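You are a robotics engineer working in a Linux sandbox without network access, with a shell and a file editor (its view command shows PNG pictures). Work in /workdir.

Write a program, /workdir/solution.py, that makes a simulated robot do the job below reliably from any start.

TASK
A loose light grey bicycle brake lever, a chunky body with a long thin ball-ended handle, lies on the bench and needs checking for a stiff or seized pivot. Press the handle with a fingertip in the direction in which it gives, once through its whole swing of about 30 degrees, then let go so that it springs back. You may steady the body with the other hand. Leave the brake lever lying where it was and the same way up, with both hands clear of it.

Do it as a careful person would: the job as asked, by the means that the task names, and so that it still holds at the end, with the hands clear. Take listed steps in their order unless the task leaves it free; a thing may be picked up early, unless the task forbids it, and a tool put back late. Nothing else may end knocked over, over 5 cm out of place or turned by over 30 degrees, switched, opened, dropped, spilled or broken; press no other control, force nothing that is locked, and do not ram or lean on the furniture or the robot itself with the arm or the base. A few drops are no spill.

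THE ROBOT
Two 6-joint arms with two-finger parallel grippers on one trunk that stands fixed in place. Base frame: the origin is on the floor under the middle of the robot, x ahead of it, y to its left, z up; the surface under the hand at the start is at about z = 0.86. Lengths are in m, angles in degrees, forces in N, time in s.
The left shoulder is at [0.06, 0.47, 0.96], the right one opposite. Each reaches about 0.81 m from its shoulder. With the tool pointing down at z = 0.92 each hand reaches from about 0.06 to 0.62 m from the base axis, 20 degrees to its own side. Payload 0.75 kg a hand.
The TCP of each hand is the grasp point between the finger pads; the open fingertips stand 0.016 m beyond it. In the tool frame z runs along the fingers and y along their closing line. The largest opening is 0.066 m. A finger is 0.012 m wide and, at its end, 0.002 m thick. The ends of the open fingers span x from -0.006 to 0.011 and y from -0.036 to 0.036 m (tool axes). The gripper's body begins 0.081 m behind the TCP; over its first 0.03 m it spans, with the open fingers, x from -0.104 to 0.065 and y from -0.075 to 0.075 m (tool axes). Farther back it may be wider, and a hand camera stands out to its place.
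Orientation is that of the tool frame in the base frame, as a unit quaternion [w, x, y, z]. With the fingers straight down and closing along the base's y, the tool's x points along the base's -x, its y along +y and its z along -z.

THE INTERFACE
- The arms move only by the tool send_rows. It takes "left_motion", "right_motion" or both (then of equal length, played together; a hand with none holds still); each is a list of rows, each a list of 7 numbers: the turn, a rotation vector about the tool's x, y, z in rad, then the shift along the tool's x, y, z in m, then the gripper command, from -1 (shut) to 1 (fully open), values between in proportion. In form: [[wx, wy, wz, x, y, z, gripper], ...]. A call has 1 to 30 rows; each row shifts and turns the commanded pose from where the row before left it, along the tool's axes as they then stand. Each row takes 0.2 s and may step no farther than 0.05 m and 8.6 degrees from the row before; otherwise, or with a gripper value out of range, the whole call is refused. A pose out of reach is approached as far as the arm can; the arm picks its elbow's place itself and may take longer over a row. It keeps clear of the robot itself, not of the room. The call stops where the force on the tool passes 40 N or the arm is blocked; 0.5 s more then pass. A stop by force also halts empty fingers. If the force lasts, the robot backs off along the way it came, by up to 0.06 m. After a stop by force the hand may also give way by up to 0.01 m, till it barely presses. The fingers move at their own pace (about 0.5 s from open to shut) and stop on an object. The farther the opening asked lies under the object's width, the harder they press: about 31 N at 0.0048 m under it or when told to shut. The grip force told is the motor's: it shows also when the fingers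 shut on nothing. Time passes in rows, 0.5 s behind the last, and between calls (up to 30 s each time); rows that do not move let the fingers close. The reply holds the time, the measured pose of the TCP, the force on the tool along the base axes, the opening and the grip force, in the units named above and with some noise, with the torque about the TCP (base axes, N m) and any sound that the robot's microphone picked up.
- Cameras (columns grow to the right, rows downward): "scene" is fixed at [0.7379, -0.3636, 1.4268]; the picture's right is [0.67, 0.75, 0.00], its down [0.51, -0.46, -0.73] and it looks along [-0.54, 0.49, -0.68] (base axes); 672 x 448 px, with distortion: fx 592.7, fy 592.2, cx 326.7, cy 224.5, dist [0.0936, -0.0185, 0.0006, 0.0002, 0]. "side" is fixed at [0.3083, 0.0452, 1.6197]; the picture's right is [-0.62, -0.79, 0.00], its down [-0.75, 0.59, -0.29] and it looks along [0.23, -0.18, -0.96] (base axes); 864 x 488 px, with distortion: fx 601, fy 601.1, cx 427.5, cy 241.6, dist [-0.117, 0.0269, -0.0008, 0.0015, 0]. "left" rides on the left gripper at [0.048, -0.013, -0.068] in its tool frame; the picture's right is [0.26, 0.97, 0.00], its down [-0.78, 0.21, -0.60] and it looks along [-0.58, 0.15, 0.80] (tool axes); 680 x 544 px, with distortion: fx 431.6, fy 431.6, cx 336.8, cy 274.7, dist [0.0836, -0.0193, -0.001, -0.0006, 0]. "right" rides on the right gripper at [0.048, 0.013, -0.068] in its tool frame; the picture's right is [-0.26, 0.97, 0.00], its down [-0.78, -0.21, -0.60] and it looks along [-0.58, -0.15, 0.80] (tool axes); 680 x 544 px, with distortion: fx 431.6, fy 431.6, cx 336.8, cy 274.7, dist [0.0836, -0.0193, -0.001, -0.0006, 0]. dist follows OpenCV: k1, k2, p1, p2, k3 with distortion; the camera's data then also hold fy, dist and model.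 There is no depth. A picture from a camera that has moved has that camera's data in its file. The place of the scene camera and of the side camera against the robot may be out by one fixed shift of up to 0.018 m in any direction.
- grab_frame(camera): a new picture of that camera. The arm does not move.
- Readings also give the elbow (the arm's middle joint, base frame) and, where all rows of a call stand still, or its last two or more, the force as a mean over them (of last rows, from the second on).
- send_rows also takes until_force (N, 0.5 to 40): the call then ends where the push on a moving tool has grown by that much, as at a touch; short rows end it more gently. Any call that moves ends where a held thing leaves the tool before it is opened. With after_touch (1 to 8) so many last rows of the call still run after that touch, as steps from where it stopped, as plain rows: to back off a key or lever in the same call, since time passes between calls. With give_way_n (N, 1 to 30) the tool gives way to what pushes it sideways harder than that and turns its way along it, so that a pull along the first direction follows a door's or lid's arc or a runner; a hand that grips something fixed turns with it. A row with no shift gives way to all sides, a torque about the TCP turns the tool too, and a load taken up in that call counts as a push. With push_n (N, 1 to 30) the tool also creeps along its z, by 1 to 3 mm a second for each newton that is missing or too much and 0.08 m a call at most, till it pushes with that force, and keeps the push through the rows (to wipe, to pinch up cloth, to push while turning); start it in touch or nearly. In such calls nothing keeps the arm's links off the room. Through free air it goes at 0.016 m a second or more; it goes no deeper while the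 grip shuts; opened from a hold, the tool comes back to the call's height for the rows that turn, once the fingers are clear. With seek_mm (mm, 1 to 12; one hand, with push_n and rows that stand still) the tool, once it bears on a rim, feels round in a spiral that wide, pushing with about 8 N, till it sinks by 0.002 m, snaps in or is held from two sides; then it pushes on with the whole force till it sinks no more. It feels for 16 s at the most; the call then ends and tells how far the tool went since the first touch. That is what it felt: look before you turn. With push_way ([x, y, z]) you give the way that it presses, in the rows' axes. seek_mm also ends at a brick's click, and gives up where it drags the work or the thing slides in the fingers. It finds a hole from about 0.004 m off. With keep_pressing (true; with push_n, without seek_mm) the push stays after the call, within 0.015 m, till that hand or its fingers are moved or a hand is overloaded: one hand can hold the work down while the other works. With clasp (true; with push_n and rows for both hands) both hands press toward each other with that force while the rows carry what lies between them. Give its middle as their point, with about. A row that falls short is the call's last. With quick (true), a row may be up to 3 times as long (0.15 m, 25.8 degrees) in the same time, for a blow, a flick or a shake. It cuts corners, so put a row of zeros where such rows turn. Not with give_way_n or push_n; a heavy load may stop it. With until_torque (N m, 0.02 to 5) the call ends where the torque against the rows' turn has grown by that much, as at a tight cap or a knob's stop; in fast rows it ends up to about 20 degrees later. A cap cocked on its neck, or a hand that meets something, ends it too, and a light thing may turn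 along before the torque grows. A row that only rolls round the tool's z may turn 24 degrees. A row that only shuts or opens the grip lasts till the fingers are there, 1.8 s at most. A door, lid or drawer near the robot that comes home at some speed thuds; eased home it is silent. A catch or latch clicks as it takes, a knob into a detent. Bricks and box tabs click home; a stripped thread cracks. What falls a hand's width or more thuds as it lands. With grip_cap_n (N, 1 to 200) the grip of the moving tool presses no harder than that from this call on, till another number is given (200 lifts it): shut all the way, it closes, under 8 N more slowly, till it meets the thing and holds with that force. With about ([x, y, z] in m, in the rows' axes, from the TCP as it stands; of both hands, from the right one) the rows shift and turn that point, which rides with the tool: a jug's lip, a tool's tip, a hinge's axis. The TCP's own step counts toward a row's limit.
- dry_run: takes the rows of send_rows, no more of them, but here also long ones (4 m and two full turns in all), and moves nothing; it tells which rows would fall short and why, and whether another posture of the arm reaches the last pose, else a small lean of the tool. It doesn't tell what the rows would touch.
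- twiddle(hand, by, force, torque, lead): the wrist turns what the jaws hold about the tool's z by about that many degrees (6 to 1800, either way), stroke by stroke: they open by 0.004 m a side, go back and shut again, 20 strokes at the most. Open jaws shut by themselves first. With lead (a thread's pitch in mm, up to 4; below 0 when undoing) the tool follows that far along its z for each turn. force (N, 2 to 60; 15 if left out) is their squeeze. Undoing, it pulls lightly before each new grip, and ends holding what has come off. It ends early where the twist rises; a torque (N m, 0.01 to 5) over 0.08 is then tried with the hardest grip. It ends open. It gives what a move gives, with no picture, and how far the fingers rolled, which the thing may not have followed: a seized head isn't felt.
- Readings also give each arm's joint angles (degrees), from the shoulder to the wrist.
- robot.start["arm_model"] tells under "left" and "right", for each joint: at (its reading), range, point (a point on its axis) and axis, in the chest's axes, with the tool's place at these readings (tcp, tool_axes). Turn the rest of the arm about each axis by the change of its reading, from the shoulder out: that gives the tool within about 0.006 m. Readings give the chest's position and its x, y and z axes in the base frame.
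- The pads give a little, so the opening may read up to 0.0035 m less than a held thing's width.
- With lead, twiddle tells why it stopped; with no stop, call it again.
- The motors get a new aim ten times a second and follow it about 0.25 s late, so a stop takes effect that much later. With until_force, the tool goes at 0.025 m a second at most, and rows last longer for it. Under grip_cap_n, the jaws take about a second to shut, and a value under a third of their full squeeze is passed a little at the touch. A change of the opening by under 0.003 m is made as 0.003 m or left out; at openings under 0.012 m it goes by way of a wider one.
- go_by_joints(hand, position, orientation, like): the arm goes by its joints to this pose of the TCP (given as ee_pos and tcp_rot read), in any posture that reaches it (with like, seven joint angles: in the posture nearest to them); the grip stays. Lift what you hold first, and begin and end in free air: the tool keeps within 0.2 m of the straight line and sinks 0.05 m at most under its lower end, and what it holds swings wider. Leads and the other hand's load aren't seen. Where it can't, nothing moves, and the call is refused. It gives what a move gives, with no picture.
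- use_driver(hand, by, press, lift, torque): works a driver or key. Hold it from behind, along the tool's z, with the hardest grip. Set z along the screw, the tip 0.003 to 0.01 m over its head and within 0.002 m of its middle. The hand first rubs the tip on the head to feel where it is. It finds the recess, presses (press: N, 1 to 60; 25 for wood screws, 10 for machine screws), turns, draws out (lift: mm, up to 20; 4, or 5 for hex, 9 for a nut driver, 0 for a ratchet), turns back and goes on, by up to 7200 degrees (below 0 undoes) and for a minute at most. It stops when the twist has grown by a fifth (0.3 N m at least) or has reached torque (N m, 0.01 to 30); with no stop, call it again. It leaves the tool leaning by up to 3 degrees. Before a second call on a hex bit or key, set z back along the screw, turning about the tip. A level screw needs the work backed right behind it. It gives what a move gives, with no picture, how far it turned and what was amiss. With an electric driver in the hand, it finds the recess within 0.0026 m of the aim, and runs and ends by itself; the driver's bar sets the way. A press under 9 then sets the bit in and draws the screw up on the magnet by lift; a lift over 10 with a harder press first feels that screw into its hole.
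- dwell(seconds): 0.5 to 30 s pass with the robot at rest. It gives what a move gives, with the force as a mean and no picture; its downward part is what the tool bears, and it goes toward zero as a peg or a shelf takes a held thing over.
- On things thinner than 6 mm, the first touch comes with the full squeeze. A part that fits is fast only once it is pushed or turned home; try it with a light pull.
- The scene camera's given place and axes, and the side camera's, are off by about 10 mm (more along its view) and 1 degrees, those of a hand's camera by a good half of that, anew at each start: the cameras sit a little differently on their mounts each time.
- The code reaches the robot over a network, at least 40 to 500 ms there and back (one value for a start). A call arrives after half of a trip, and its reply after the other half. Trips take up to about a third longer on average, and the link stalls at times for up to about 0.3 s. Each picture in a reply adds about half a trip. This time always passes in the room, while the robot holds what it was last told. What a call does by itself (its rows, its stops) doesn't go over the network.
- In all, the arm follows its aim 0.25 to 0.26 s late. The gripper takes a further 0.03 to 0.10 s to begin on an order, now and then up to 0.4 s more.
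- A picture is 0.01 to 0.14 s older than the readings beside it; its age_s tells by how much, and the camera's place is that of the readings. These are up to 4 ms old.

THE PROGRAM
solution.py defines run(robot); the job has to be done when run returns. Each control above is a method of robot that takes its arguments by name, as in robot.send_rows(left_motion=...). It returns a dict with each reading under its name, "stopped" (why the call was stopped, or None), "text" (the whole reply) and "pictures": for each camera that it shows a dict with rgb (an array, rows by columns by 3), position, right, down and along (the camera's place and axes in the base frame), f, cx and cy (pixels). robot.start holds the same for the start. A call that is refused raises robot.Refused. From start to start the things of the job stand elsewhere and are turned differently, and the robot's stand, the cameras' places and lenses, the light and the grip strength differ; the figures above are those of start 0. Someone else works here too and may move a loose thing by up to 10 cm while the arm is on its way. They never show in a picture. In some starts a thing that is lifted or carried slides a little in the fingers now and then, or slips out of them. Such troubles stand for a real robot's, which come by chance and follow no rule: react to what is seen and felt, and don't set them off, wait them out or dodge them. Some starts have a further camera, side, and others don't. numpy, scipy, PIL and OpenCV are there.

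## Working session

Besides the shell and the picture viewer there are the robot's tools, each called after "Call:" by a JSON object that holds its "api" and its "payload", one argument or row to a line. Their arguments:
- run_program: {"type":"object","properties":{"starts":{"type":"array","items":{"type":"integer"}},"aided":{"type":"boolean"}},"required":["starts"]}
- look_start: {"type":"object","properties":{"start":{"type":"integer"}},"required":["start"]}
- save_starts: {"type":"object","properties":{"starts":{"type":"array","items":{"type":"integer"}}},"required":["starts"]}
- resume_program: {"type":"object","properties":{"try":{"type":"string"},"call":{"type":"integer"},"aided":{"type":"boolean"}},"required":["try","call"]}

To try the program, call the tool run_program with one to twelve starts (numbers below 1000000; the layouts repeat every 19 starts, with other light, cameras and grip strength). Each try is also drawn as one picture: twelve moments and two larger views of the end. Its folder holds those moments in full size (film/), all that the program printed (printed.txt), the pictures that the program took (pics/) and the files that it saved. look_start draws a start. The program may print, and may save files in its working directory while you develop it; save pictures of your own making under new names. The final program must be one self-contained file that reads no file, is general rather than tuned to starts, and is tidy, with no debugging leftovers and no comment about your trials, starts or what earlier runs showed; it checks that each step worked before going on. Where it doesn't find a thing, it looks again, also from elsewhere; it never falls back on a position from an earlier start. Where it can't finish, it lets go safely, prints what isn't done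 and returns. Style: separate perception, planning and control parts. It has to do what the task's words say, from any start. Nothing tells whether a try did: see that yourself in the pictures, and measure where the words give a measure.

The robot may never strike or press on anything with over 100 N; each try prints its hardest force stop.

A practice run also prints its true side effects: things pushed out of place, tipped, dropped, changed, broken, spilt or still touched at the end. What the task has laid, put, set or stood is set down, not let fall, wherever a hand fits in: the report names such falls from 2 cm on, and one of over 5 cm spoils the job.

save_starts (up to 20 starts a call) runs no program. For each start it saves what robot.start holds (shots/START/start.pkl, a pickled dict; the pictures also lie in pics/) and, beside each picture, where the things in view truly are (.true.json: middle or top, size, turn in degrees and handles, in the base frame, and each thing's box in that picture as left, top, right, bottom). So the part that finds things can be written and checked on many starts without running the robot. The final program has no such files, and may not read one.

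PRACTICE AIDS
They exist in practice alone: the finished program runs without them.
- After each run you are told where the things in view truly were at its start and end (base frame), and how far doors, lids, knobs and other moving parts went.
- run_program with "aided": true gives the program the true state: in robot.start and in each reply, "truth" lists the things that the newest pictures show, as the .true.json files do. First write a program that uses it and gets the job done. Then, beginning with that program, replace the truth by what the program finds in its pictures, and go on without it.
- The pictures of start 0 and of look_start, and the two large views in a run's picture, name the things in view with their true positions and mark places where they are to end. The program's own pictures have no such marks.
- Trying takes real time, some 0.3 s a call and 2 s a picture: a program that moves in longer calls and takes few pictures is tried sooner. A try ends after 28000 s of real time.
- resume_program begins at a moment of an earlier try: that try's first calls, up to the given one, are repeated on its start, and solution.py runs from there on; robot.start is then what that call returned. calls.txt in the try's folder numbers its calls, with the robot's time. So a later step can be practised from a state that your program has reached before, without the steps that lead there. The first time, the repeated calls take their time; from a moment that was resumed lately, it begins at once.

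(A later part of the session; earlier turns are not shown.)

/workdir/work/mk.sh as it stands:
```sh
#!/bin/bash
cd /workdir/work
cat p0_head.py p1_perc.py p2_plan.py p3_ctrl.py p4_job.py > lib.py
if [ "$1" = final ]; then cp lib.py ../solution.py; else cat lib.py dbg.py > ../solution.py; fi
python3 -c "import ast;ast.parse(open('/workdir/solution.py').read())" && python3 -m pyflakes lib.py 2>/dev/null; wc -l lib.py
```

Call:
{"api": "run_program", "payload": {
  "starts": [1140,1274,1408,1542,1676,1810,1944,2078,2212,2346]
}}

```text
start 1140: the program ran to its end; ended at 144 s after 119 calls; force stops 0; side effects: none; picture: runs/026_start1140/film.png
truly, at the start (base frame, m): brake lever arm middle [0.549, -0.059, 0.903], turned to -0.0 degrees (shut 0.0, open 30.0); brake lever middle [0.48, 0.0, 0.882], turned -90.0 degrees; spanner middle [0.63, 0.17, 0.864], turned -96.0 degrees; sanding block middle [0.64, -0.28, 0.875], turned -170.0 degrees; right bench drawer middle [0.524, -0.3, 0.723], slid to 0.0 (shut 0.0, open 0.34); hex key middle [0.71, 0.21, 0.862], turned -110.0 degrees; nut middle [0.69, 0.27, 0.864], turned -140.0 degrees; scooter wheel middle [0.71, -0.05, 0.885], turned 180.0 degrees; nut middle [0.69, 0.305, 0.864], turned -160.0 degrees; cross screwdriver middle [0.61, 0.41, 0.875], turned -85.0 degrees; hub nut middle [0.77, 0.095, 0.944], turned 180.0 degrees; short mudguard middle [0.44, -0.6, 0.886], turned -92.0 degrees; nut middle [0.69, 0.34, 0.864], turned 180.0 degrees; wheel hub middle [0.77, 0.095, 0.909], turned 180.0 degrees
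truly, at the end (base frame, m): brake lever arm middle [0.55, -0.062, 0.903], turned to -0.0 degrees (shut 0.0, open 30.0); brake lever middle [0.481, -0.003, 0.882], turned -91.0 degrees; sanding block middle [0.64, -0.28, 0.875], turned -170.0 degrees; spanner middle [0.63, 0.17, 0.864], turned -96.0 degrees; right bench drawer middle [0.524, -0.3, 0.723], slid to 0.0 (shut 0.0, open 0.34); short mudguard middle [0.44, -0.6, 0.886], turned -92.0 degrees; cross screwdriver middle [0.61, 0.41, 0.875], turned -85.0 degrees; nut middle [0.69, 0.27, 0.864], turned -140.0 degrees; nut middle [0.69, 0.305, 0.864], turned -160.0 degrees; hex key middle [0.71, 0.21, 0.862], turned -110.0 degrees; nut middle [0.69, 0.34, 0.864], turned 180.0 degrees
truly, parts that move: brake lever arm turns from 0 (shut) to 30 (open) degrees: -0 at the start, -0 to 30 on the way, -0 at the end; right bench drawer slides from 0 (shut) to 340 (open) mm: 0 at the start, 0 to 0 on the way, 0 at the end; gauge needle turns from 0 (shut) to 240 (open) degrees: -0 at the start, -0 to -0 on the way, -0 at the end
The handle gave 29 degrees.
The handle sprang back.
The lever lies where it was.

start 1274: the program ran to its end; ended at 117 s after 86 calls; force stops 0; side effects: none; picture: runs/026_start1274/film.png
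truly, at the start (base frame, m): brake lever arm middle [0.449, -0.008, 0.903], turned to -0.0 degrees (shut 0.0, open 30.0); brake lever middle [0.38, 0.05, 0.882], turned -90.0 degrees; spanner middle [0.53, 0.22, 0.864], turned -96.0 degrees; sanding block middle [0.54, -0.23, 0.875], turned -170.0 degrees; scooter wheel middle [0.61, 0.0, 0.885], turned -180.0 degrees; hex key middle [0.61, 0.26, 0.862], turned -110.0 degrees; hub nut middle [0.67, 0.145, 0.944], turned 180.0 degrees; right bench drawer middle [0.424, -0.25, 0.723], slid to 0.0 (shut 0.0, open 0.34); wheel hub middle [0.67, 0.145, 0.909], turned 180.0 degrees; nut middle [0.59, 0.32, 0.864], turned -140.0 degrees; nut middle [0.59, 0.355, 0.864], turned -160.0 degrees
truly, at the end (base frame, m): brake lever arm middle [0.448, -0.012, 0.903], turned to -0.0 degrees (shut 0.0, open 30.0); brake lever middle [0.378, 0.046, 0.882], turned -90.0 degrees; sanding block middle [0.54, -0.23, 0.875], turned -170.0 degrees; spanner middle [0.53, 0.22, 0.864], turned -96.0 degrees; short mudguard middle [0.34, -0.55, 0.886], turned -92.0 degrees; hex key middle [0.61, 0.26, 0.862], turned -110.0 degrees; nut middle [0.59, 0.32, 0.864], turned -140.0 degrees; right bench drawer middle [0.424, -0.25, 0.723], slid to 0.0 (shut 0.0, open 0.34); nut middle [0.59, 0.355, 0.864], turned -160.0 degrees; cross screwdriver middle [0.51, 0.46, 0.875], turned -85.0 degrees; nut middle [0.59, 0.39, 0.864], turned -180.0 degrees; tyre lever middle [0.346, -0.17, 0.707], turned -174.0 degrees; hub nut middle [0.67, 0.145, 0.944], turned 180.0 degrees; sponge middle [0.68, -0.24, 0.876]; wheel hub middle [0.67, 0.145, 0.909], turned 180.0 degrees; tyre lever middle [0.346, -0.07, 0.707], turned 180.0 degrees
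truly, parts that move: brake lever arm turns from 0 (shut) to 30 (open) degrees: -0 at the start, -0 to 30 on the way, -0 at the end; right bench drawer slides from 0 (shut) to 340 (open) mm: 0 at the start, 0 to 0 on the way, 0 at the end; gauge needle turns from 0 (shut) to 240 (open) degrees: -0 at the start, -0 to -0 on the way, -0 at the end
The handle gave 30 degrees.
The handle sprang back.
The lever lies where it was.

start 1408: the program ran to its end; ended at 147 s after 111 calls; force stops 0; side effects: none; picture: runs/026_start1408/film.png
truly, at the start (base frame, m): brake lever arm middle [0.549, -0.009, 0.903], turned to -0.0 degrees (shut 0.0, open 30.0); brake lever middle [0.48, 0.05, 0.882], turned -90.0 degrees; sanding block middle [0.64, -0.23, 0.875], turned -170.0 degrees; spanner middle [0.63, 0.22, 0.864], turned -96.0 degrees; right bench drawer middle [0.524, -0.25, 0.723], slid to 0.0 (shut 0.0, open 0.34); scooter wheel middle [0.71, 0.0, 0.885], turned 180.0 degrees; hex key middle [0.71, 0.26, 0.862], turned -110.0 degrees
truly, at the end (base frame, m): brake lever arm middle [0.549, -0.009, 0.903], turned to -0.0 degrees (shut 0.0, open 30.0); brake lever middle [0.48, 0.049, 0.882], turned -90.0 degrees; short mudguard middle [0.44, -0.55, 0.886], turned -92.0 degrees; sanding block middle [0.64, -0.23, 0.875], turned -170.0 degrees; right bench drawer middle [0.524, -0.25, 0.723], slid to 0.0 (shut 0.0, open 0.34); spanner middle [0.63, 0.22, 0.864], turned -96.0 degrees; cross screwdriver middle [0.61, 0.46, 0.875], turned -85.0 degrees; hex key middle [0.71, 0.26, 0.862], turned -110.0 degrees; nut middle [0.69, 0.32, 0.864], turned -140.0 degrees; nut middle [0.69, 0.355, 0.864], turned -160.0 degrees; nut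 middle [0.69, 0.39, 0.864], turned 180.0 degrees
truly, parts that move: brake lever arm turns from 0 (shut) to 30 (open) degrees: -0 at the start, -0 to 30 on the way, -0 at the end; right bench drawer slides from 0 (shut) to 340 (open) mm: 0 at the start, 0 to 0 on the way, 0 at the end; gauge needle turns from 0 (shut) to 240 (open) degrees: -0 at the start, -0 to -0 on the way, -0 at the end
The handle gave 30 degrees.
The handle sprang back.
The lever lies where it was.

start 1542: the program ran to its end; ended at 163 s after 131 calls; force stops 0; side effects: none; picture: runs/026_start1542/film.png
truly, at the start (base frame, m): brake lever arm middle [0.549, -0.008, 0.903], turned to -0.0 degrees (shut 0.0, open 30.0); brake lever middle [0.48, 0.05, 0.882], turned -90.0 degrees; sanding block middle [0.64, -0.23, 0.875], turned -170.0 degrees; right bench drawer middle [0.524, -0.25, 0.723], slid to 0.0 (shut 0.0, open 0.34); spanner middle [0.63, 0.22, 0.864], turned -96.0 degrees; scooter wheel middle [0.71, 0.0, 0.885], turned -180.0 degrees; short mudguard middle [0.44, -0.55, 0.886], turned -92.0 degrees
truly, at the end (base frame, m): brake lever arm middle [0.548, -0.005, 0.903], turned to -0.0 degrees (shut 0.0, open 30.0); brake lever middle [0.477, 0.051, 0.882], turned -88.0 degrees; short mudguard middle [0.44, -0.55, 0.886], turned -92.0 degrees; sanding block middle [0.64, -0.23, 0.875], turned -170.0 degrees; spanner middle [0.63, 0.22, 0.864], turned -96.0 degrees; right bench drawer middle [0.524, -0.25, 0.723], slid to 0.0 (shut 0.0, open 0.34); cross screwdriver middle [0.61, 0.46, 0.875], turned -85.0 degrees; hex key middle [0.71, 0.26, 0.862], turned -110.0 degrees; nut middle [0.69, 0.32, 0.864], turned -140.0 degrees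; nut middle [0.69, 0.355, 0.864], turned -160.0 degrees; nut middle [0.69, 0.39, 0.864], turned -180.0 degrees
truly, parts that move: brake lever arm turns from 0 (shut) to 30 (open) degrees: -0 at the start, -0 to 30 on the way, -0 at the end; right bench drawer slides from 0 (shut) to 340 (open) mm: 0 at the start, 0 to 0 on the way, 0 at the end
The handle gave 30 degrees.
The handle sprang back.
The lever lies where it was.

start 1676: the program ran to its end; ended at 153 s after 88 calls; force stops 0; side effects: none; picture: runs/026_start1676/film.png
truly, at the start (base frame, m): brake lever arm middle [0.449, -0.058, 0.903], turned to -0.0 degrees (shut 0.0, open 30.0); brake lever middle [0.38, 0.0, 0.882], turned -90.0 degrees; sanding block middle [0.54, -0.28, 0.875], turned -170.0 degrees; spanner middle [0.53, 0.17, 0.864], turned -96.0 degrees; scooter wheel middle [0.61, -0.05, 0.885], turned 180.0 degrees; hex key middle [0.61, 0.21, 0.862], turned -110.0 degrees; hub nut middle [0.67, 0.095, 0.944], turned 180.0 degrees; right bench drawer middle [0.424, -0.3, 0.723], slid to 0.0 (shut 0.0, open 0.34); wheel hub middle [0.67, 0.095, 0.909], turned 180.0 degrees; nut middle [0.59, 0.27, 0.864], turned -140.0 degrees; nut middle [0.59, 0.305, 0.864], turned -160.0 degrees; sponge middle [0.68, -0.29, 0.876]
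truly, at the end (base frame, m): brake lever arm middle [0.447, -0.063, 0.903], turned to -0.0 degrees (shut 0.0, open 30.0); sanding block middle [0.54, -0.28, 0.875], turned -170.0 degrees; spanner middle [0.53, 0.17, 0.864], turned -96.0 degrees; brake lever middle [0.38, -0.002, 0.882], turned -92.0 degrees; cross screwdriver middle [0.51, 0.41, 0.875], turned -85.0 degrees; nut middle [0.59, 0.27, 0.864], turned -140.0 degrees; right bench drawer middle [0.424, -0.3, 0.723], slid to 0.0 (shut 0.0, open 0.34); nut middle [0.59, 0.305, 0.864], turned -160.0 degrees; hex key middle [0.61, 0.21, 0.862], turned -110.0 degrees; nut middle [0.59, 0.34, 0.864], turned 180.0 degrees; short mudguard middle [0.34, -0.6, 0.886], turned -92.0 degrees; sponge middle [0.68, -0.29, 0.876]; scooter wheel middle [0.61, -0.05, 0.885], turned 180.0 degrees; hub nut middle [0.67, 0.095, 0.944], turned 180.0 degrees; grease tin middle [0.67, 0.31, 0.874], turned 180.0 degrees; wheel hub middle [0.67, 0.095, 0.909], turned 180.0 degrees
truly, parts that move: brake lever arm turns from 0 (shut) to 30 (open) degrees: -0 at the start, -0 to 30 on the way, -0 at the end; right bench drawer slides from 0 (shut) to 340 (open) mm: 0 at the start, 0 to 0 on the way, 0 at the end; gauge needle turns from 0 (shut) to 240 (open) degrees: -0 at the start, -0 to -0 on the way, -0 at the end
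The handle gave 30 degrees.
The handle sprang back.
The lever lies where it was.

start 1810: the program ran to its end; ended at 123 s after 83 calls; force stops 0; side effects: none; picture: runs/026_start1810/film.png
truly, at the start (base frame, m): brake lever arm middle [0.599, 0.091, 0.903], turned to -0.0 degrees (shut 0.0, open 30.0); brake lever middle [0.53, 0.15, 0.882], turned -90.0 degrees; spanner middle [0.68, 0.32, 0.864], turned -96.0 degrees
truly, at the end (base frame, m): brake lever arm middle [0.599, 0.09, 0.903], turned to -0.0 degrees (shut 0.0, open 30.0); brake lever middle [0.53, 0.149, 0.882], turned -91.0 degrees; short mudguard middle [0.49, -0.45, 0.886], turned -92.0 degrees; spanner middle [0.68, 0.32, 0.864], turned -96.0 degrees; sanding block middle [0.69, -0.13, 0.875], turned -170.0 degrees; right bench drawer middle [0.574, -0.15, 0.723], slid to 0.0 (shut 0.0, open 0.34)
truly, parts that move: brake lever arm turns from 0 (shut) to 30 (open) degrees: -0 at the start, -0 to 30 on the way, -0 at the end; right bench drawer slides from 0 (shut) to 340 (open) mm: 0 at the start, 0 to 0 on the way, 0 at the end
The handle gave 30 degrees.
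The handle sprang back.
The lever lies where it was.

start 1944: the program ran to its end; ended at 131 s after 92 calls; force stops 0; side effects: none; picture: runs/026_start1944/film.png
truly, at the start (base frame, m): brake lever arm middle [0.549, -0.009, 0.903], turned to -0.0 degrees (shut 0.0, open 30.0); brake lever middle [0.48, 0.05, 0.882], turned -90.0 degrees; spanner middle [0.63, 0.22, 0.864], turned -96.0 degrees; hex key middle [0.71, 0.26, 0.862], turned -110.0 degrees; scooter wheel middle [0.71, 0.0, 0.885], turned 180.0 degrees; sanding block middle [0.64, -0.23, 0.875], turned -170.0 degrees; nut middle [0.69, 0.32, 0.864], turned -140.0 degrees
truly, at the end (base frame, m): brake lever arm middle [0.55, -0.009, 0.903], turned to -0.0 degrees (shut 0.0, open 30.0); brake lever middle [0.481, 0.048, 0.882], turned -90.0 degrees; short mudguard middle [0.44, -0.55, 0.886], turned -92.0 degrees; sanding block middle [0.64, -0.23, 0.875], turned -170.0 degrees; right bench drawer middle [0.524, -0.25, 0.723], slid to 0.0 (shut 0.0, open 0.34); spanner middle [0.63, 0.22, 0.864], turned -96.0 degrees; cross screwdriver middle [0.61, 0.46, 0.875], turned -85.0 degrees; hex key middle [0.71, 0.26, 0.862], turned -110.0 degrees; nut middle [0.69, 0.32, 0.864], turned -140.0 degrees; nut middle [0.69, 0.355, 0.864], turned -160.0 degrees; nut middle [0.69, 0.39, 0.864], turned 180.0 degrees
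truly, parts that move: brake lever arm turns from 0 (shut) to 30 (open) degrees: -0 at the start, -0 to 30 on the way, -0 at the end; right bench drawer slides from 0 (shut) to 340 (open) mm: 0 at the start, 0 to 0 on the way, 0 at the end
The handle gave 30 degrees.
The handle sprang back.
The lever lies where it was.

start 2078: the program ran to its end; ended at 118 s after 85 calls; force stops 0; side effects: none; picture: runs/026_start2078/film.png
truly, at the start (base frame, m): brake lever arm middle [0.449, 0.042, 0.903], turned to -0.0 degrees (shut 0.0, open 30.0); brake lever middle [0.38, 0.1, 0.882], turned -90.0 degrees; spanner middle [0.53, 0.27, 0.864], turned -96.0 degrees; sanding block middle [0.54, -0.18, 0.875], turned -170.0 degrees; hex key middle [0.61, 0.31, 0.862], turned -110.0 degrees; scooter wheel middle [0.61, 0.05, 0.885], turned 180.0 degrees; hub nut middle [0.67, 0.195, 0.944], turned 180.0 degrees; nut middle [0.59, 0.37, 0.864], turned -140.0 degrees; right bench drawer middle [0.424, -0.2, 0.723], slid to 0.0 (shut 0.0, open 0.34); nut middle [0.59, 0.405, 0.864], turned -160.0 degrees; wheel hub middle [0.67, 0.195, 0.909], turned 180.0 degrees; cross screwdriver middle [0.51, 0.51, 0.875], turned -85.0 degrees; sponge middle [0.68, -0.19, 0.876]; grease tin middle [0.67, 0.41, 0.874], turned 180.0 degrees; short mudguard middle [0.34, -0.5, 0.886], turned -92.0 degrees
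truly, at the end (base frame, m): brake lever arm middle [0.45, 0.04, 0.903], turned to -0.0 degrees (shut 0.0, open 30.0); brake lever middle [0.38, 0.098, 0.882], turned -89.0 degrees; short mudguard middle [0.34, -0.5, 0.886], turned -92.0 degrees; sanding block middle [0.54, -0.18, 0.875], turned -170.0 degrees; spanner middle [0.53, 0.27, 0.864], turned -96.0 degrees; hex key middle [0.61, 0.31, 0.862], turned -110.0 degrees; right bench drawer middle [0.424, -0.2, 0.723], slid to 0.0 (shut 0.0, open 0.34); nut middle [0.59, 0.37, 0.864], turned -140.0 degrees; hub nut middle [0.67, 0.195, 0.944], turned 180.0 degrees; scooter wheel middle [0.61, 0.05, 0.885], turned 180.0 degrees; wheel hub middle [0.67, 0.195, 0.909], turned 180.0 degrees; sponge middle [0.68, -0.19, 0.876]; grease tin middle [0.67, 0.41, 0.874], turned 180.0 degrees
truly, parts that move: brake lever arm turns from 0 (shut) to 30 (open) degrees: -0 at the start, -0 to 30 on the way, -0 at the end; right bench drawer slides from 0 (shut) to 340 (open) mm: 0 at the start, 0 to 0 on the way, 0 at the end; gauge needle turns from 0 (shut) to 240 (open) degrees: -0 at the start, -0 to -0 on the way, -0 at the end
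The handle gave 29 degrees.
The handle sprang back.
The lever lies where it was.

start 2212: the program ran to its end; ended at 137 s after 106 calls; force stops 0; side effects: none; picture: runs/026_start2212/film.png
truly, at the start (base frame, m): brake lever arm middle [0.599, 0.041, 0.903], turned to -0.0 degrees (shut 0.0, open 30.0); brake lever middle [0.53, 0.1, 0.882], turned -90.0 degrees; spanner middle [0.68, 0.27, 0.864], turned -96.0 degrees
truly, at the end (base frame, m): brake lever arm middle [0.599, 0.04, 0.903], turned to -0.0 degrees (shut 0.0, open 30.0); brake lever middle [0.53, 0.098, 0.882], turned -90.0 degrees; short mudguard middle [0.49, -0.5, 0.886], turned -92.0 degrees; sanding block middle [0.69, -0.18, 0.875], turned -170.0 degrees; right bench drawer middle [0.574, -0.2, 0.723], slid to 0.0 (shut 0.0, open 0.34); spanner middle [0.68, 0.27, 0.864], turned -96.0 degrees
truly, parts that move: brake lever arm turns from 0 (shut) to 30 (open) degrees: -0 at the start, -0 to 30 on the way, -0 at the end; right bench drawer slides from 0 (shut) to 340 (open) mm: 0 at the start, 0 to 0 on the way, 0 at the end
The handle gave 30 degrees.
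The handle sprang back.
The lever lies where it was.

start 2346: the program ran to its end; ended at 121 s after 88 calls; force stops 0; side effects: none; picture: runs/026_start2346/film.png
truly, at the start (base frame, m): brake lever arm middle [0.599, 0.092, 0.903], turned to -0.0 degrees (shut 0.0, open 30.0); brake lever middle [0.53, 0.15, 0.882], turned -90.0 degrees; sanding block middle [0.69, -0.13, 0.875], turned -170.0 degrees; right bench drawer middle [0.574, -0.15, 0.723], slid to 0.0 (shut 0.0, open 0.34); short mudguard middle [0.49, -0.45, 0.886], turned -92.0 degrees
truly, at the end (base frame, m): brake lever arm middle [0.599, 0.092, 0.903], turned to -0.0 degrees (shut 0.0, open 30.0); short mudguard middle [0.49, -0.45, 0.886], turned -92.0 degrees; brake lever middle [0.529, 0.15, 0.882], turned -90.0 degrees; sanding block middle [0.69, -0.13, 0.875], turned -170.0 degrees; right bench drawer middle [0.574, -0.15, 0.723], slid to 0.0 (shut 0.0, open 0.34); spanner middle [0.68, 0.32, 0.864], turned -96.0 degrees
truly, parts that move: brake lever arm turns from 0 (shut) to 30 (open) degrees: -0 at the start, -0 to 30 on the way, -0 at the end; right bench drawer slides from 0 (shut) to 340 (open) mm: 0 at the start, 0 to 0 on the way, 0 at the end; gauge needle turns from 0 (shut) to 240 (open) degrees: -0 at the start, -0 to -0 on the way, -0 at the end
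The handle gave 29 degrees.
The handle sprang back.
The lever lies where it was.
```

```bash
cd /workdir/runs && head -5 026_start1542/calls.txt | cut -c1-200; cat > ../work/seq.py <<'E'
import sys,glob,re
for a in sys.argv[1:]:
  for d in sorted(glob.glob(f'/workdir/runs/{a}*')):
    o=''
    for l in open(d+'/calls.txt'):
        if 'grab_frame' in l: o+= 'l' if 'left' in l else 'r' if 'right' in l else 's'
        elif 'send_rows' in l: o+=('L' if 'left_motion' in l else 'R' if 'right_motion' in l else 'M')+('!' if 'stopped' in l else '')
    print(d.split('/')[-1],o)
E
python3 ../work/seq.py 026
```

```text
1 4.7 s send_rows
2 4.8 s grab_frame
3 13.1 s send_rows
4 14.2 s send_rows
5 14.3 s grab_frame
026_start1140 MsMMsMMsMsMsMsMsMMMMsMsMsMsMsMsMsMMsMMsMsMssMssMssMssMssMssMssMssMssMssMMMMMMMMMMMMMMssMsMMsMsMsMsMsMsMMMMsMsMsMsMsMMsM
026_start1274 MsMMsMMsMsMsMsMMsMsMMsMsMsMssMssMssMssMssMssMssMssMssMMMMMMMMMMMMMssMsMMsMsMsMMsMsMMsM
026_start1408 MsMMsMMsMsMsMsMsMMMMsMsMsMsMMsMMsMsMssMssMssMssMssMssMssMssMssMMMMMMMMMMMMMssMsMMsMsMsMsMsMMMMsMsMsMsMsMsMsMMsM
026_start1542 MsMMsMMsMsMsMsMsMMMMsMsMsMsMsMMsMMsMsMsMsMsMMsMsMMMMsMsMsMsMsMMsMsMMsMsMssMssMssMssMssMssMssMssMssMMMMMMMMMMMMMMssMsMMsMsMsMsMsMMsM
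026_start1676 MsMMsMMsMsMsMsMsMMsMsMMsMsMssMssMssMssMssMssMssMssMssMMMMMMMMMMMMMssMsMMsMsMsMsMMsMsMMsM
026_start1810 MsMsMMsMsMsMsMsMsMMsMsMMsMsMssMssMssMssMssMssMssMssMMMMMMMMMMMMssMsMMsMsMsMMsMsMMsM
026_start1944 MsMMsMMsMsMsMsMsMMMMsMsMsMMsMMsMsMsMssMssMssMssMssMssMssMssMMMMMMMMMMMMssMsMMsMsMsMsMsMsMMsM
026_start2078 MsMsMMsMsMsMMsMsMMsMsMssMssMssMssMssMssMssMssMssMssMMMMMMMMMMMMMMssMsMMsMsMsMMsMsMMsM
026_start2212 MsMMsMMsMsMsMsMsMsMsMsMMMMsMsMsMMsMMsMsMsMsMssMssMssMssMssMssMssMssMssMMMMMMMMMMMMMssMsMMsMsMsMsMsMsMsMMsM
026_start2346 MsMMsMMsMsMsMsMsMsMMsMsMMsMsMssMssMssMssMssMssMssMssMMMMMMMMMMMMssMsMMsMsMsMsMsMMsMsMMsM
```

View /workdir/runs/026_start1542/film.png

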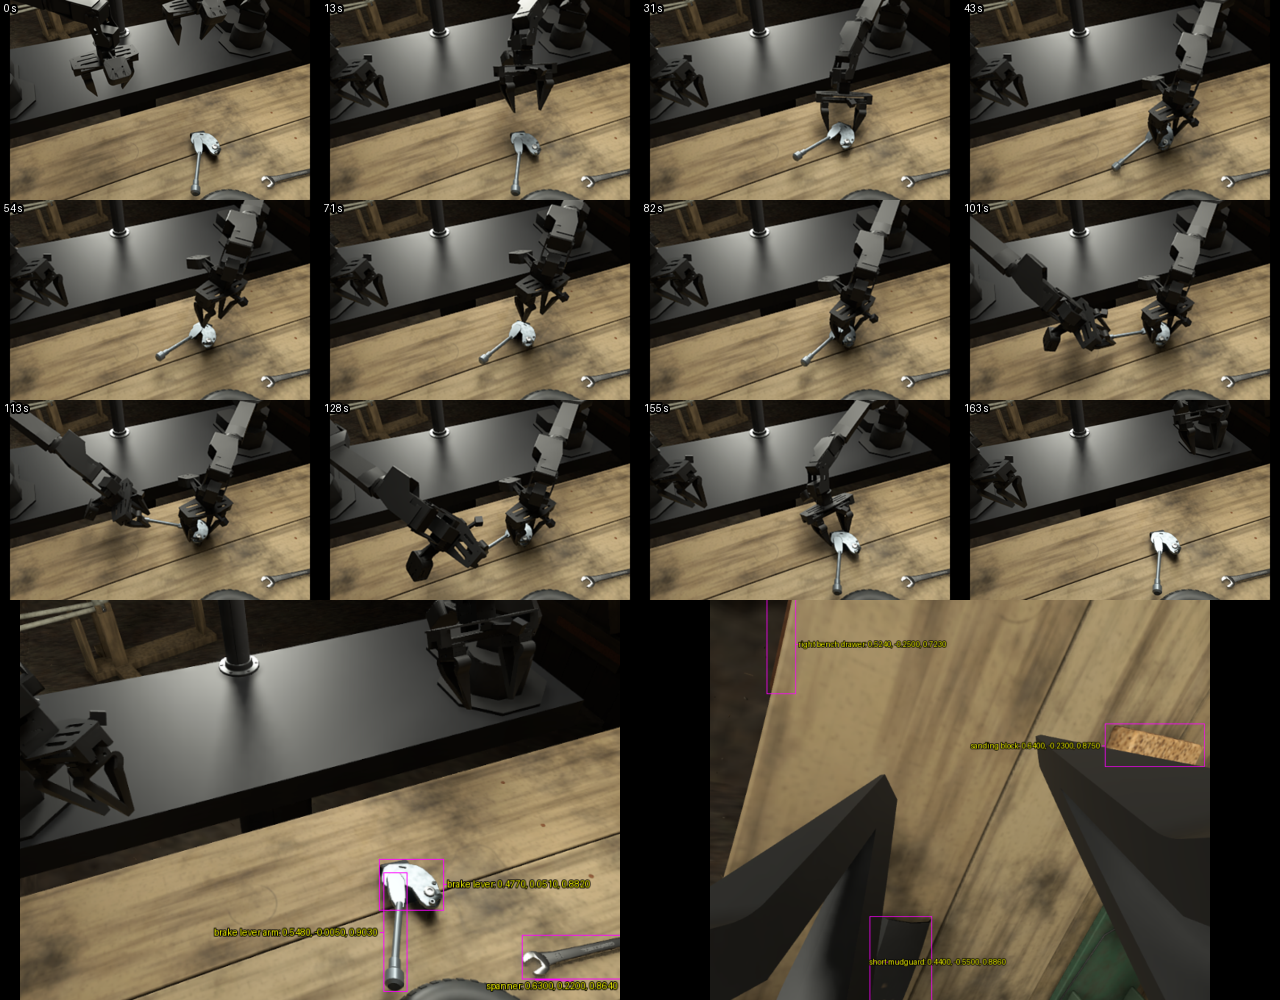

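Call:
{"api": "run_program", "payload": {
  "starts": [2480,2614,2748,2882,3016,3150,3284,3418,3552]
}}

```text
start 2480: the program ran to its end; ended at 162 s after 98 calls; force stops 0; side effects: none; picture: runs/027_start2480/film.png
truly, at the start (base frame, m): brake lever arm middle [0.549, -0.009, 0.903], turned to -0.0 degrees (shut 0.0, open 30.0); brake lever middle [0.48, 0.05, 0.882], turned -90.0 degrees; spanner middle [0.63, 0.22, 0.864], turned -96.0 degrees; sanding block middle [0.64, -0.23, 0.875], turned -170.0 degrees; right bench drawer middle [0.524, -0.25, 0.723], slid to 0.0 (shut 0.0, open 0.34); hex key middle [0.71, 0.26, 0.862], turned -110.0 degrees; scooter wheel middle [0.71, 0.0, 0.885], turned 180.0 degrees; nut middle [0.69, 0.32, 0.864], turned -140.0 degrees
truly, at the end (base frame, m): brake lever arm middle [0.548, -0.012, 0.903], turned to -0.0 degrees (shut 0.0, open 30.0); brake lever middle [0.479, 0.047, 0.882], turned -91.0 degrees; short mudguard middle [0.44, -0.55, 0.886], turned -92.0 degrees; sanding block middle [0.64, -0.23, 0.875], turned -170.0 degrees; spanner middle [0.63, 0.22, 0.864], turned -96.0 degrees; right bench drawer middle [0.524, -0.25, 0.723], slid to 0.0 (shut 0.0, open 0.34); cross screwdriver middle [0.61, 0.46, 0.875], turned -85.0 degrees; hex key middle [0.71, 0.26, 0.862], turned -110.0 degrees
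truly, parts that move: brake lever arm turns from 0 (shut) to 30 (open) degrees: -0 at the start, -0 to 30 on the way, -0 at the end; right bench drawer slides from 0 (shut) to 340 (open) mm: 0 at the start, 0 to 0 on the way, 0 at the end; gauge needle turns from 0 (shut) to 240 (open) degrees: -0 at the start, -0 to -0 on the way, -0 at the end
The handle gave 29 degrees.
The handle sprang back.
The lever lies where it was.

start 2614: the program ran to its end; ended at 121 s after 88 calls; force stops 0; side effects: none; picture: runs/027_start2614/film.png
truly, at the start (base frame, m): brake lever arm middle [0.549, -0.059, 0.903], turned to -0.0 degrees (shut 0.0, open 30.0); brake lever middle [0.48, 0.0, 0.882], turned -90.0 degrees; spanner middle [0.63, 0.17, 0.864], turned -96.0 degrees; sanding block middle [0.64, -0.28, 0.875], turned -170.0 degrees; hex key middle [0.71, 0.21, 0.862], turned -110.0 degrees; right bench drawer middle [0.524, -0.3, 0.723], slid to 0.0 (shut 0.0, open 0.34); nut middle [0.69, 0.27, 0.864], turned -140.0 degrees; nut middle [0.69, 0.305, 0.864], turned -160.0 degrees; short mudguard middle [0.44, -0.6, 0.886], turned -92.0 degrees; cross screwdriver middle [0.61, 0.41, 0.875], turned -85.0 degrees; scooter wheel middle [0.71, -0.05, 0.885], turned 180.0 degrees; hub nut middle [0.77, 0.095, 0.944], turned 180.0 degrees; nut middle [0.69, 0.34, 0.864], turned 180.0 degrees; wheel hub middle [0.77, 0.095, 0.909], turned 180.0 degrees
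truly, at the end (base frame, m): brake lever arm middle [0.549, -0.057, 0.903], turned to -0.0 degrees (shut 0.0, open 30.0); brake lever middle [0.479, 0.001, 0.882], turned -89.0 degrees; sanding block middle [0.64, -0.28, 0.875], turned -170.0 degrees; right bench drawer middle [0.524, -0.3, 0.723], slid to 0.0 (shut 0.0, open 0.34); spanner middle [0.63, 0.17, 0.864], turned -96.0 degrees; short mudguard middle [0.44, -0.6, 0.886], turned -92.0 degrees; cross screwdriver middle [0.61, 0.41, 0.875], turned -85.0 degrees; nut middle [0.69, 0.27, 0.864], turned -140.0 degrees; nut middle [0.69, 0.305, 0.864], turned -160.0 degrees; hex key middle [0.71, 0.21, 0.862], turned -110.0 degrees; nut middle [0.69, 0.34, 0.864], turned 180.0 degrees
truly, parts that move: brake lever arm turns from 0 (shut) to 30 (open) degrees: -0 at the start, -0 to 30 on the way, -0 at the end; right bench drawer slides from 0 (shut) to 340 (open) mm: 0 at the start, 0 to 0 on the way, 0 at the end; gauge needle turns from 0 (shut) to 240 (open) degrees: -0 at the start, -0 to -0 on the way, -0 at the end
The handle gave 30 degrees.
The handle sprang back.
The lever lies where it was.

start 2748: the program ran to its end; ended at 153 s after 97 calls; force stops 0; side effects: none; picture: runs/027_start2748/film.png
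truly, at the start (base frame, m): brake lever arm middle [0.599, 0.042, 0.903], turned to -0.0 degrees (shut 0.0, open 30.0); brake lever middle [0.53, 0.1, 0.882], turned -90.0 degrees; spanner middle [0.68, 0.27, 0.864], turned -96.0 degrees; sanding block middle [0.69, -0.18, 0.875], turned -170.0 degrees; right bench drawer middle [0.574, -0.2, 0.723], slid to 0.0 (shut 0.0, open 0.34); hex key middle [0.76, 0.31, 0.862], turned -110.0 degrees; scooter wheel middle [0.76, 0.05, 0.885], turned -180.0 degrees; nut middle [0.74, 0.37, 0.864], turned -140.0 degrees; short mudguard middle [0.49, -0.5, 0.886], turned -92.0 degrees; nut middle [0.74, 0.405, 0.864], turned -160.0 degrees
truly, at the end (base frame, m): brake lever arm middle [0.597, 0.039, 0.903], turned to -0.0 degrees (shut 0.0, open 30.0); brake lever middle [0.528, 0.098, 0.882], turned -90.0 degrees; short mudguard middle [0.49, -0.5, 0.886], turned -92.0 degrees; sanding block middle [0.69, -0.18, 0.875], turned -170.0 degrees; right bench drawer middle [0.574, -0.2, 0.723], slid to 0.0 (shut 0.0, open 0.34); spanner middle [0.68, 0.27, 0.864], turned -96.0 degrees
truly, parts that move: brake lever arm turns from 0 (shut) to 30 (open) degrees: -0 at the start, -0 to 30 on the way, -0 at the end; right bench drawer slides from 0 (shut) to 340 (open) mm: 0 at the start, 0 to 0 on the way, 0 at the end
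The handle gave 29 degrees.
The handle sprang back.
The lever lies where it was.

start 2882: the program ran to its end; ended at 153 s after 114 calls; force stops 0; side effects: none; picture: runs/027_start2882/film.png
truly, at the start (base frame, m): brake lever arm middle [0.549, -0.009, 0.903], turned to -0.0 degrees (shut 0.0, open 30.0); brake lever middle [0.48, 0.05, 0.882], turned -90.0 degrees; spanner middle [0.63, 0.22, 0.864], turned -96.0 degrees; sanding block middle [0.64, -0.23, 0.875], turned -170.0 degrees; right bench drawer middle [0.524, -0.25, 0.723], slid to 0.0 (shut 0.0, open 0.34); hex key middle [0.71, 0.26, 0.862], turned -110.0 degrees; scooter wheel middle [0.71, 0.0, 0.885], turned 180.0 degrees; nut middle [0.69, 0.32, 0.864], turned -140.0 degrees
truly, at the end (base frame, m): brake lever arm middle [0.547, -0.01, 0.903], turned to -0.0 degrees (shut 0.0, open 30.0); brake lever middle [0.478, 0.048, 0.882], turned -90.0 degrees; short mudguard middle [0.44, -0.55, 0.886], turned -92.0 degrees; sanding block middle [0.64, -0.23, 0.875], turned -170.0 degrees; spanner middle [0.63, 0.22, 0.864], turned -96.0 degrees; right bench drawer middle [0.524, -0.25, 0.723], slid to 0.0 (shut 0.0, open 0.34); cross screwdriver middle [0.61, 0.46, 0.875], turned -85.0 degrees
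truly, parts that move: brake lever arm turns from 0 (shut) to 30 (open) degrees: -0 at the start, -0 to 30 on the way, -0 at the end; right bench drawer slides from 0 (shut) to 340 (open) mm: 0 at the start, 0 to 0 on the way, 0 at the end; gauge needle turns from 0 (shut) to 240 (open) degrees: -0 at the start, -0 to -0 on the way, -0 at the end
The handle gave 31 degrees.
The handle sprang back.
The lever lies where it was.

start 3016: the program ran to its end; ended at 118 s after 94 calls; force stops 0; side effects: none; picture: runs/027_start3016/film.png
truly, at the start (base frame, m): brake lever arm middle [0.499, -0.008, 0.903], turned to -0.0 degrees (shut 0.0, open 30.0); brake lever middle [0.43, 0.05, 0.882], turned -90.0 degrees; spanner middle [0.58, 0.22, 0.864], turned -96.0 degrees; hex key middle [0.66, 0.26, 0.862], turned -110.0 degrees; sanding block middle [0.59, -0.23, 0.875], turned -170.0 degrees; scooter wheel middle [0.66, 0.0, 0.885], turned -180.0 degrees; hub nut middle [0.72, 0.145, 0.944], turned 180.0 degrees; nut middle [0.64, 0.32, 0.864], turned -140.0 degrees; wheel hub middle [0.72, 0.145, 0.909], turned 180.0 degrees; right bench drawer middle [0.474, -0.25, 0.723], slid to 0.0 (shut 0.0, open 0.34); nut middle [0.64, 0.355, 0.864], turned -160.0 degrees
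truly, at the end (base frame, m): brake lever arm middle [0.499, -0.011, 0.903], turned to -0.0 degrees (shut 0.0, open 30.0); brake lever middle [0.431, 0.048, 0.882], turned -91.0 degrees; sanding block middle [0.59, -0.23, 0.875], turned -170.0 degrees; short mudguard middle [0.39, -0.55, 0.886], turned -92.0 degrees; spanner middle [0.58, 0.22, 0.864], turned -96.0 degrees; hex key middle [0.66, 0.26, 0.862], turned -110.0 degrees; sponge middle [0.73, -0.24, 0.876]; hub nut middle [0.72, 0.145, 0.944], turned 180.0 degrees; wheel hub middle [0.72, 0.145, 0.909], turned 180.0 degrees; scooter wheel middle [0.66, 0.0, 0.885], turned -180.0 degrees
truly, parts that move: brake lever arm turns from 0 (shut) to 30 (open) degrees: -0 at the start, -0 to 30 on the way, -0 at the end; right bench drawer slides from 0 (shut) to 340 (open) mm: 0 at the start, 0 to 0 on the way, 0 at the end; bleed button slides from 0 (shut) to 4 (open) mm: -0 at the start, -0 to -0 on the way, -0 at the end
The handle gave 29 degrees.
The handle sprang back.
The lever lies where it was.

start 3150: the program ran to its end; ended at 110 s after 77 calls; force stops 0; side effects: none; picture: runs/027_start3150/film.png
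truly, at the start (base frame, m): brake lever arm middle [0.549, 0.092, 0.903], turned to -0.0 degrees (shut 0.0, open 30.0); brake lever middle [0.48, 0.15, 0.882], turned -90.0 degrees; sanding block middle [0.64, -0.13, 0.875], turned -170.0 degrees; spanner middle [0.63, 0.32, 0.864], turned -96.0 degrees; right bench drawer middle [0.524, -0.15, 0.723], slid to 0.0 (shut 0.0, open 0.34); short mudguard middle [0.44, -0.45, 0.886], turned -92.0 degrees; hex key middle [0.71, 0.36, 0.862], turned -110.0 degrees; nut middle [0.69, 0.42, 0.864], turned -140.0 degrees; hub nut middle [0.77, 0.245, 0.944], turned 180.0 degrees; nut middle [0.69, 0.455, 0.864], turned -160.0 degrees; scooter wheel middle [0.71, 0.1, 0.885], turned -180.0 degrees; cross screwdriver middle [0.61, 0.56, 0.875], turned -85.0 degrees; wheel hub middle [0.77, 0.245, 0.909], turned 180.0 degrees; nut middle [0.69, 0.49, 0.864], turned -180.0 degrees
truly, at the end (base frame, m): brake lever arm middle [0.549, 0.092, 0.903], turned to -0.0 degrees (shut 0.0, open 30.0); brake lever middle [0.479, 0.149, 0.882], turned -89.0 degrees; short mudguard middle [0.44, -0.45, 0.886], turned -92.0 degrees; spanner middle [0.63, 0.32, 0.864], turned -96.0 degrees; sanding block middle [0.64, -0.13, 0.875], turned -170.0 degrees; right bench drawer middle [0.524, -0.15, 0.723], slid to 0.0 (shut 0.0, open 0.34); hex key middle [0.71, 0.36, 0.862], turned -110.0 degrees; scooter wheel middle [0.71, 0.1, 0.885], turned -180.0 degrees
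truly, parts that move: brake lever arm turns from 0 (shut) to 30 (open) degrees: -0 at the start, -0 to 30 on the way, -0 at the end; right bench drawer slides from 0 (shut) to 340 (open) mm: 0 at the start, 0 to 0 on the way, 0 at the end
The handle gave 30 degrees.
The handle sprang back.
The lever lies where it was.

start 3284: the program ran to its end; ended at 194 s after 120 calls; force stops 0; side effects: none; picture: runs/027_start3284/film.png
truly, at the start (base frame, m): brake lever arm middle [0.599, -0.059, 0.903], turned to -0.0 degrees (shut 0.0, open 30.0); brake lever middle [0.53, 0.0, 0.882], turned -90.0 degrees; spanner middle [0.68, 0.17, 0.864], turned -96.0 degrees; sanding block middle [0.69, -0.28, 0.875], turned -170.0 degrees; right bench drawer middle [0.574, -0.3, 0.723], slid to 0.0 (shut 0.0, open 0.34); hex key middle [0.76, 0.21, 0.862], turned -110.0 degrees
truly, at the end (base frame, m): brake lever arm middle [0.598, -0.061, 0.903], turned to -0.0 degrees (shut 0.0, open 30.0); brake lever middle [0.529, -0.003, 0.882], turned -90.0 degrees; sanding block middle [0.69, -0.28, 0.875], turned -170.0 degrees; short mudguard middle [0.49, -0.6, 0.886], turned -92.0 degrees; right bench drawer middle [0.574, -0.3, 0.723], slid to 0.0 (shut 0.0, open 0.34); spanner middle [0.68, 0.17, 0.864], turned -96.0 degrees; cross screwdriver middle [0.66, 0.41, 0.875], turned -85.0 degrees
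truly, parts that move: brake lever arm turns from 0 (shut) to 30 (open) degrees: -0 at the start, -0 to 30 on the way, -0 at the end; right bench drawer slides from 0 (shut) to 340 (open) mm: 0 at the start, 0 to 0 on the way, 0 at the end
The handle gave 29 degrees.
The handle sprang back.
The lever lies where it was.

start 3418: the program ran to its end; ended at 151 s after 92 calls; force stops 0; side effects: none; picture: runs/027_start3418/film.png
truly, at the start (base frame, m): brake lever arm middle [0.549, -0.008, 0.903], turned to -0.0 degrees (shut 0.0, open 30.0); brake lever middle [0.48, 0.05, 0.882], turned -90.0 degrees; sanding block middle [0.64, -0.23, 0.875], turned -170.0 degrees; spanner middle [0.63, 0.22, 0.864], turned -96.0 degrees; right bench drawer middle [0.524, -0.25, 0.723], slid to 0.0 (shut 0.0, open 0.34); hex key middle [0.71, 0.26, 0.862], turned -110.0 degrees; scooter wheel middle [0.71, 0.0, 0.885], turned -180.0 degrees; nut middle [0.69, 0.32, 0.864], turned -140.0 degrees
truly, at the end (base frame, m): brake lever arm middle [0.547, -0.013, 0.903], turned to -0.0 degrees (shut 0.0, open 30.0); brake lever middle [0.478, 0.046, 0.882], turned -90.0 degrees; short mudguard middle [0.44, -0.55, 0.886], turned -92.0 degrees; sanding block middle [0.64, -0.23, 0.875], turned -170.0 degrees; spanner middle [0.63, 0.22, 0.864], turned -96.0 degrees; cross screwdriver middle [0.61, 0.46, 0.875], turned -85.0 degrees; hex key middle [0.71, 0.26, 0.862], turned -110.0 degrees; nut middle [0.69, 0.32, 0.864], turned -140.0 degrees; nut middle [0.69, 0.355, 0.864], turned -160.0 degrees; nut middle [0.69, 0.39, 0.864], turned -180.0 degrees
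truly, parts that move: brake lever arm turns from 0 (shut) to 30 (open) degrees: -0 at the start, -0 to 30 on the way, -0 at the end; right bench drawer slides from 0 (shut) to 340 (open) mm: 0 at the start, 0 to 0 on the way, 0 at the end
The handle gave 30 degrees.
The handle sprang back.
The lever lies where it was.

start 3552: the program ran to its end; ended at 127 s after 88 calls; force stops 0; side effects: none; picture: runs/027_start3552/film.png
truly, at the start (base frame, m): brake lever arm middle [0.499, -0.008, 0.903], turned to -0.0 degrees (shut 0.0, open 30.0); brake lever middle [0.43, 0.05, 0.882], turned -90.0 degrees; spanner middle [0.58, 0.22, 0.864], turned -96.0 degrees; sanding block middle [0.59, -0.23, 0.875], turned -170.0 degrees; scooter wheel middle [0.66, 0.0, 0.885], turned 180.0 degrees; hex key middle [0.66, 0.26, 0.862], turned -110.0 degrees; hub nut middle [0.72, 0.145, 0.944], turned 180.0 degrees; wheel hub middle [0.72, 0.145, 0.909], turned 180.0 degrees; nut middle [0.64, 0.32, 0.864], turned -140.0 degrees; nut middle [0.64, 0.355, 0.864], turned -160.0 degrees; nut middle [0.64, 0.39, 0.864], turned 180.0 degrees; short mudguard middle [0.39, -0.55, 0.886], turned -92.0 degrees
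truly, at the end (base frame, m): brake lever arm middle [0.496, -0.01, 0.903], turned to -0.0 degrees (shut 0.0, open 30.0); brake lever middle [0.427, 0.048, 0.882], turned -90.0 degrees; sanding block middle [0.59, -0.23, 0.875], turned -170.0 degrees; spanner middle [0.58, 0.22, 0.864], turned -96.0 degrees; short mudguard middle [0.39, -0.55, 0.886], turned -92.0 degrees; right bench drawer middle [0.474, -0.25, 0.723], slid to 0.0 (shut 0.0, open 0.34); hex key middle [0.66, 0.26, 0.862], turned -110.0 degrees; nut middle [0.64, 0.32, 0.864], turned -140.0 degrees; cross screwdriver middle [0.56, 0.46, 0.875], turned -85.0 degrees; nut middle [0.64, 0.355, 0.864], turned -160.0 degrees; nut middle [0.64, 0.39, 0.864], turned 180.0 degrees; sponge middle [0.73, -0.24, 0.876]; hub nut middle [0.72, 0.145, 0.944], turned 180.0 degrees; wheel hub middle [0.72, 0.145, 0.909], turned 180.0 degrees; scooter wheel middle [0.66, 0.0, 0.885], turned 180.0 degrees
truly, parts that move: brake lever arm turns from 0 (shut) to 30 (open) degrees: -0 at the start, -0 to 30 on the way, -0 at the end; right bench drawer slides from 0 (shut) to 340 (open) mm: 0 at the start, 0 to 0 on the way, 0 at the end; gauge needle turns from 0 (shut) to 240 (open) degrees: -0 at the start, -0 to -0 on the way, -0 at the end; bleed button slides from 0 (shut) to 4 (open) mm: -0 at the start, -0 to -0 on the way, -0 at the end
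The handle gave 30 degrees.
The handle sprang back.
The lever lies where it was.
```

```bash
cd /workdir/work && python3 seq.py 027; cmp ../solution.py bak/final1.py && ./mk.sh
```

```text
027_start2480 MsMMsMMsMsMsMsMsMMMMsMsMsMMsMMsMsMssMssMssMssMssMssMssMssMssMssMMMMMMMMMMMMMMssMsMMsMsMsMsMsMsMMsM
027_start2614 MsMMsMMsMsMsMsMsMMMMsMsMsMMsMMsMsMssMssMssMssMssMssMssMssMMMMMMMMMMMMssMsMMsMsMsMsMsMMsM
027_start2748 MsMsMMsMsMsMsMsMsMMMMsMsMsMsMMsMMsMsMsMssMssMssMssMssMssMssMssMssMMMMMMMMMMMMMssMsMMsMsMsMsMsMMsM
027_start2882 MsMMsMMsMsMsMsMsMsMsMMMMsMsMsMsMsMMsMMsMsMssMssMssMssMssMssMssMssMssMssMssMssMMMMMMMMMMMMMMMMssMsMMsMsMsMsMsMsMMsM
027_start3016 MsMMsMMsMsMsMsMsMMsMsMMsMsMssMssMssMssMssMssMssMssMssMssMMMMMMMMMMMMMMssMsMMsMsMsMsMsMMsMsMMsM
027_start3150 MsMsMMsMsMsMMsMsMMsMsMssMssMssMssMssMssMssMssMMMMMMMMMMMMssMsMMsMsMsMMsMsMMsM
027_start3284 MsMMsMMsMsMsMsMsMMMMsMsMsMsMMsMsMMsMsMsMssMssMssMssMssMssMssMssMssMssMMMMMMMMMMMMMMssMsMMsMsMsMsMsMMsMsMMMMsMsMsMsMsMMsM
027_start3418 MsMMsMMsMsMsMsMsMMMMsMsMsMsMsMMsMMsMsMssMssMssMssMssMssMssMssMMMMMMMMMMMMssMsMMsMsMsMsMsMMsM
027_start3552 MsMMsMMsMsMsMsMMsMsMMsMsMsMssMssMssMssMssMssMssMssMssMMMMMMMMMMMMMssMsMMsMsMsMsMMsMsMMsM
1126 lib.py
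```

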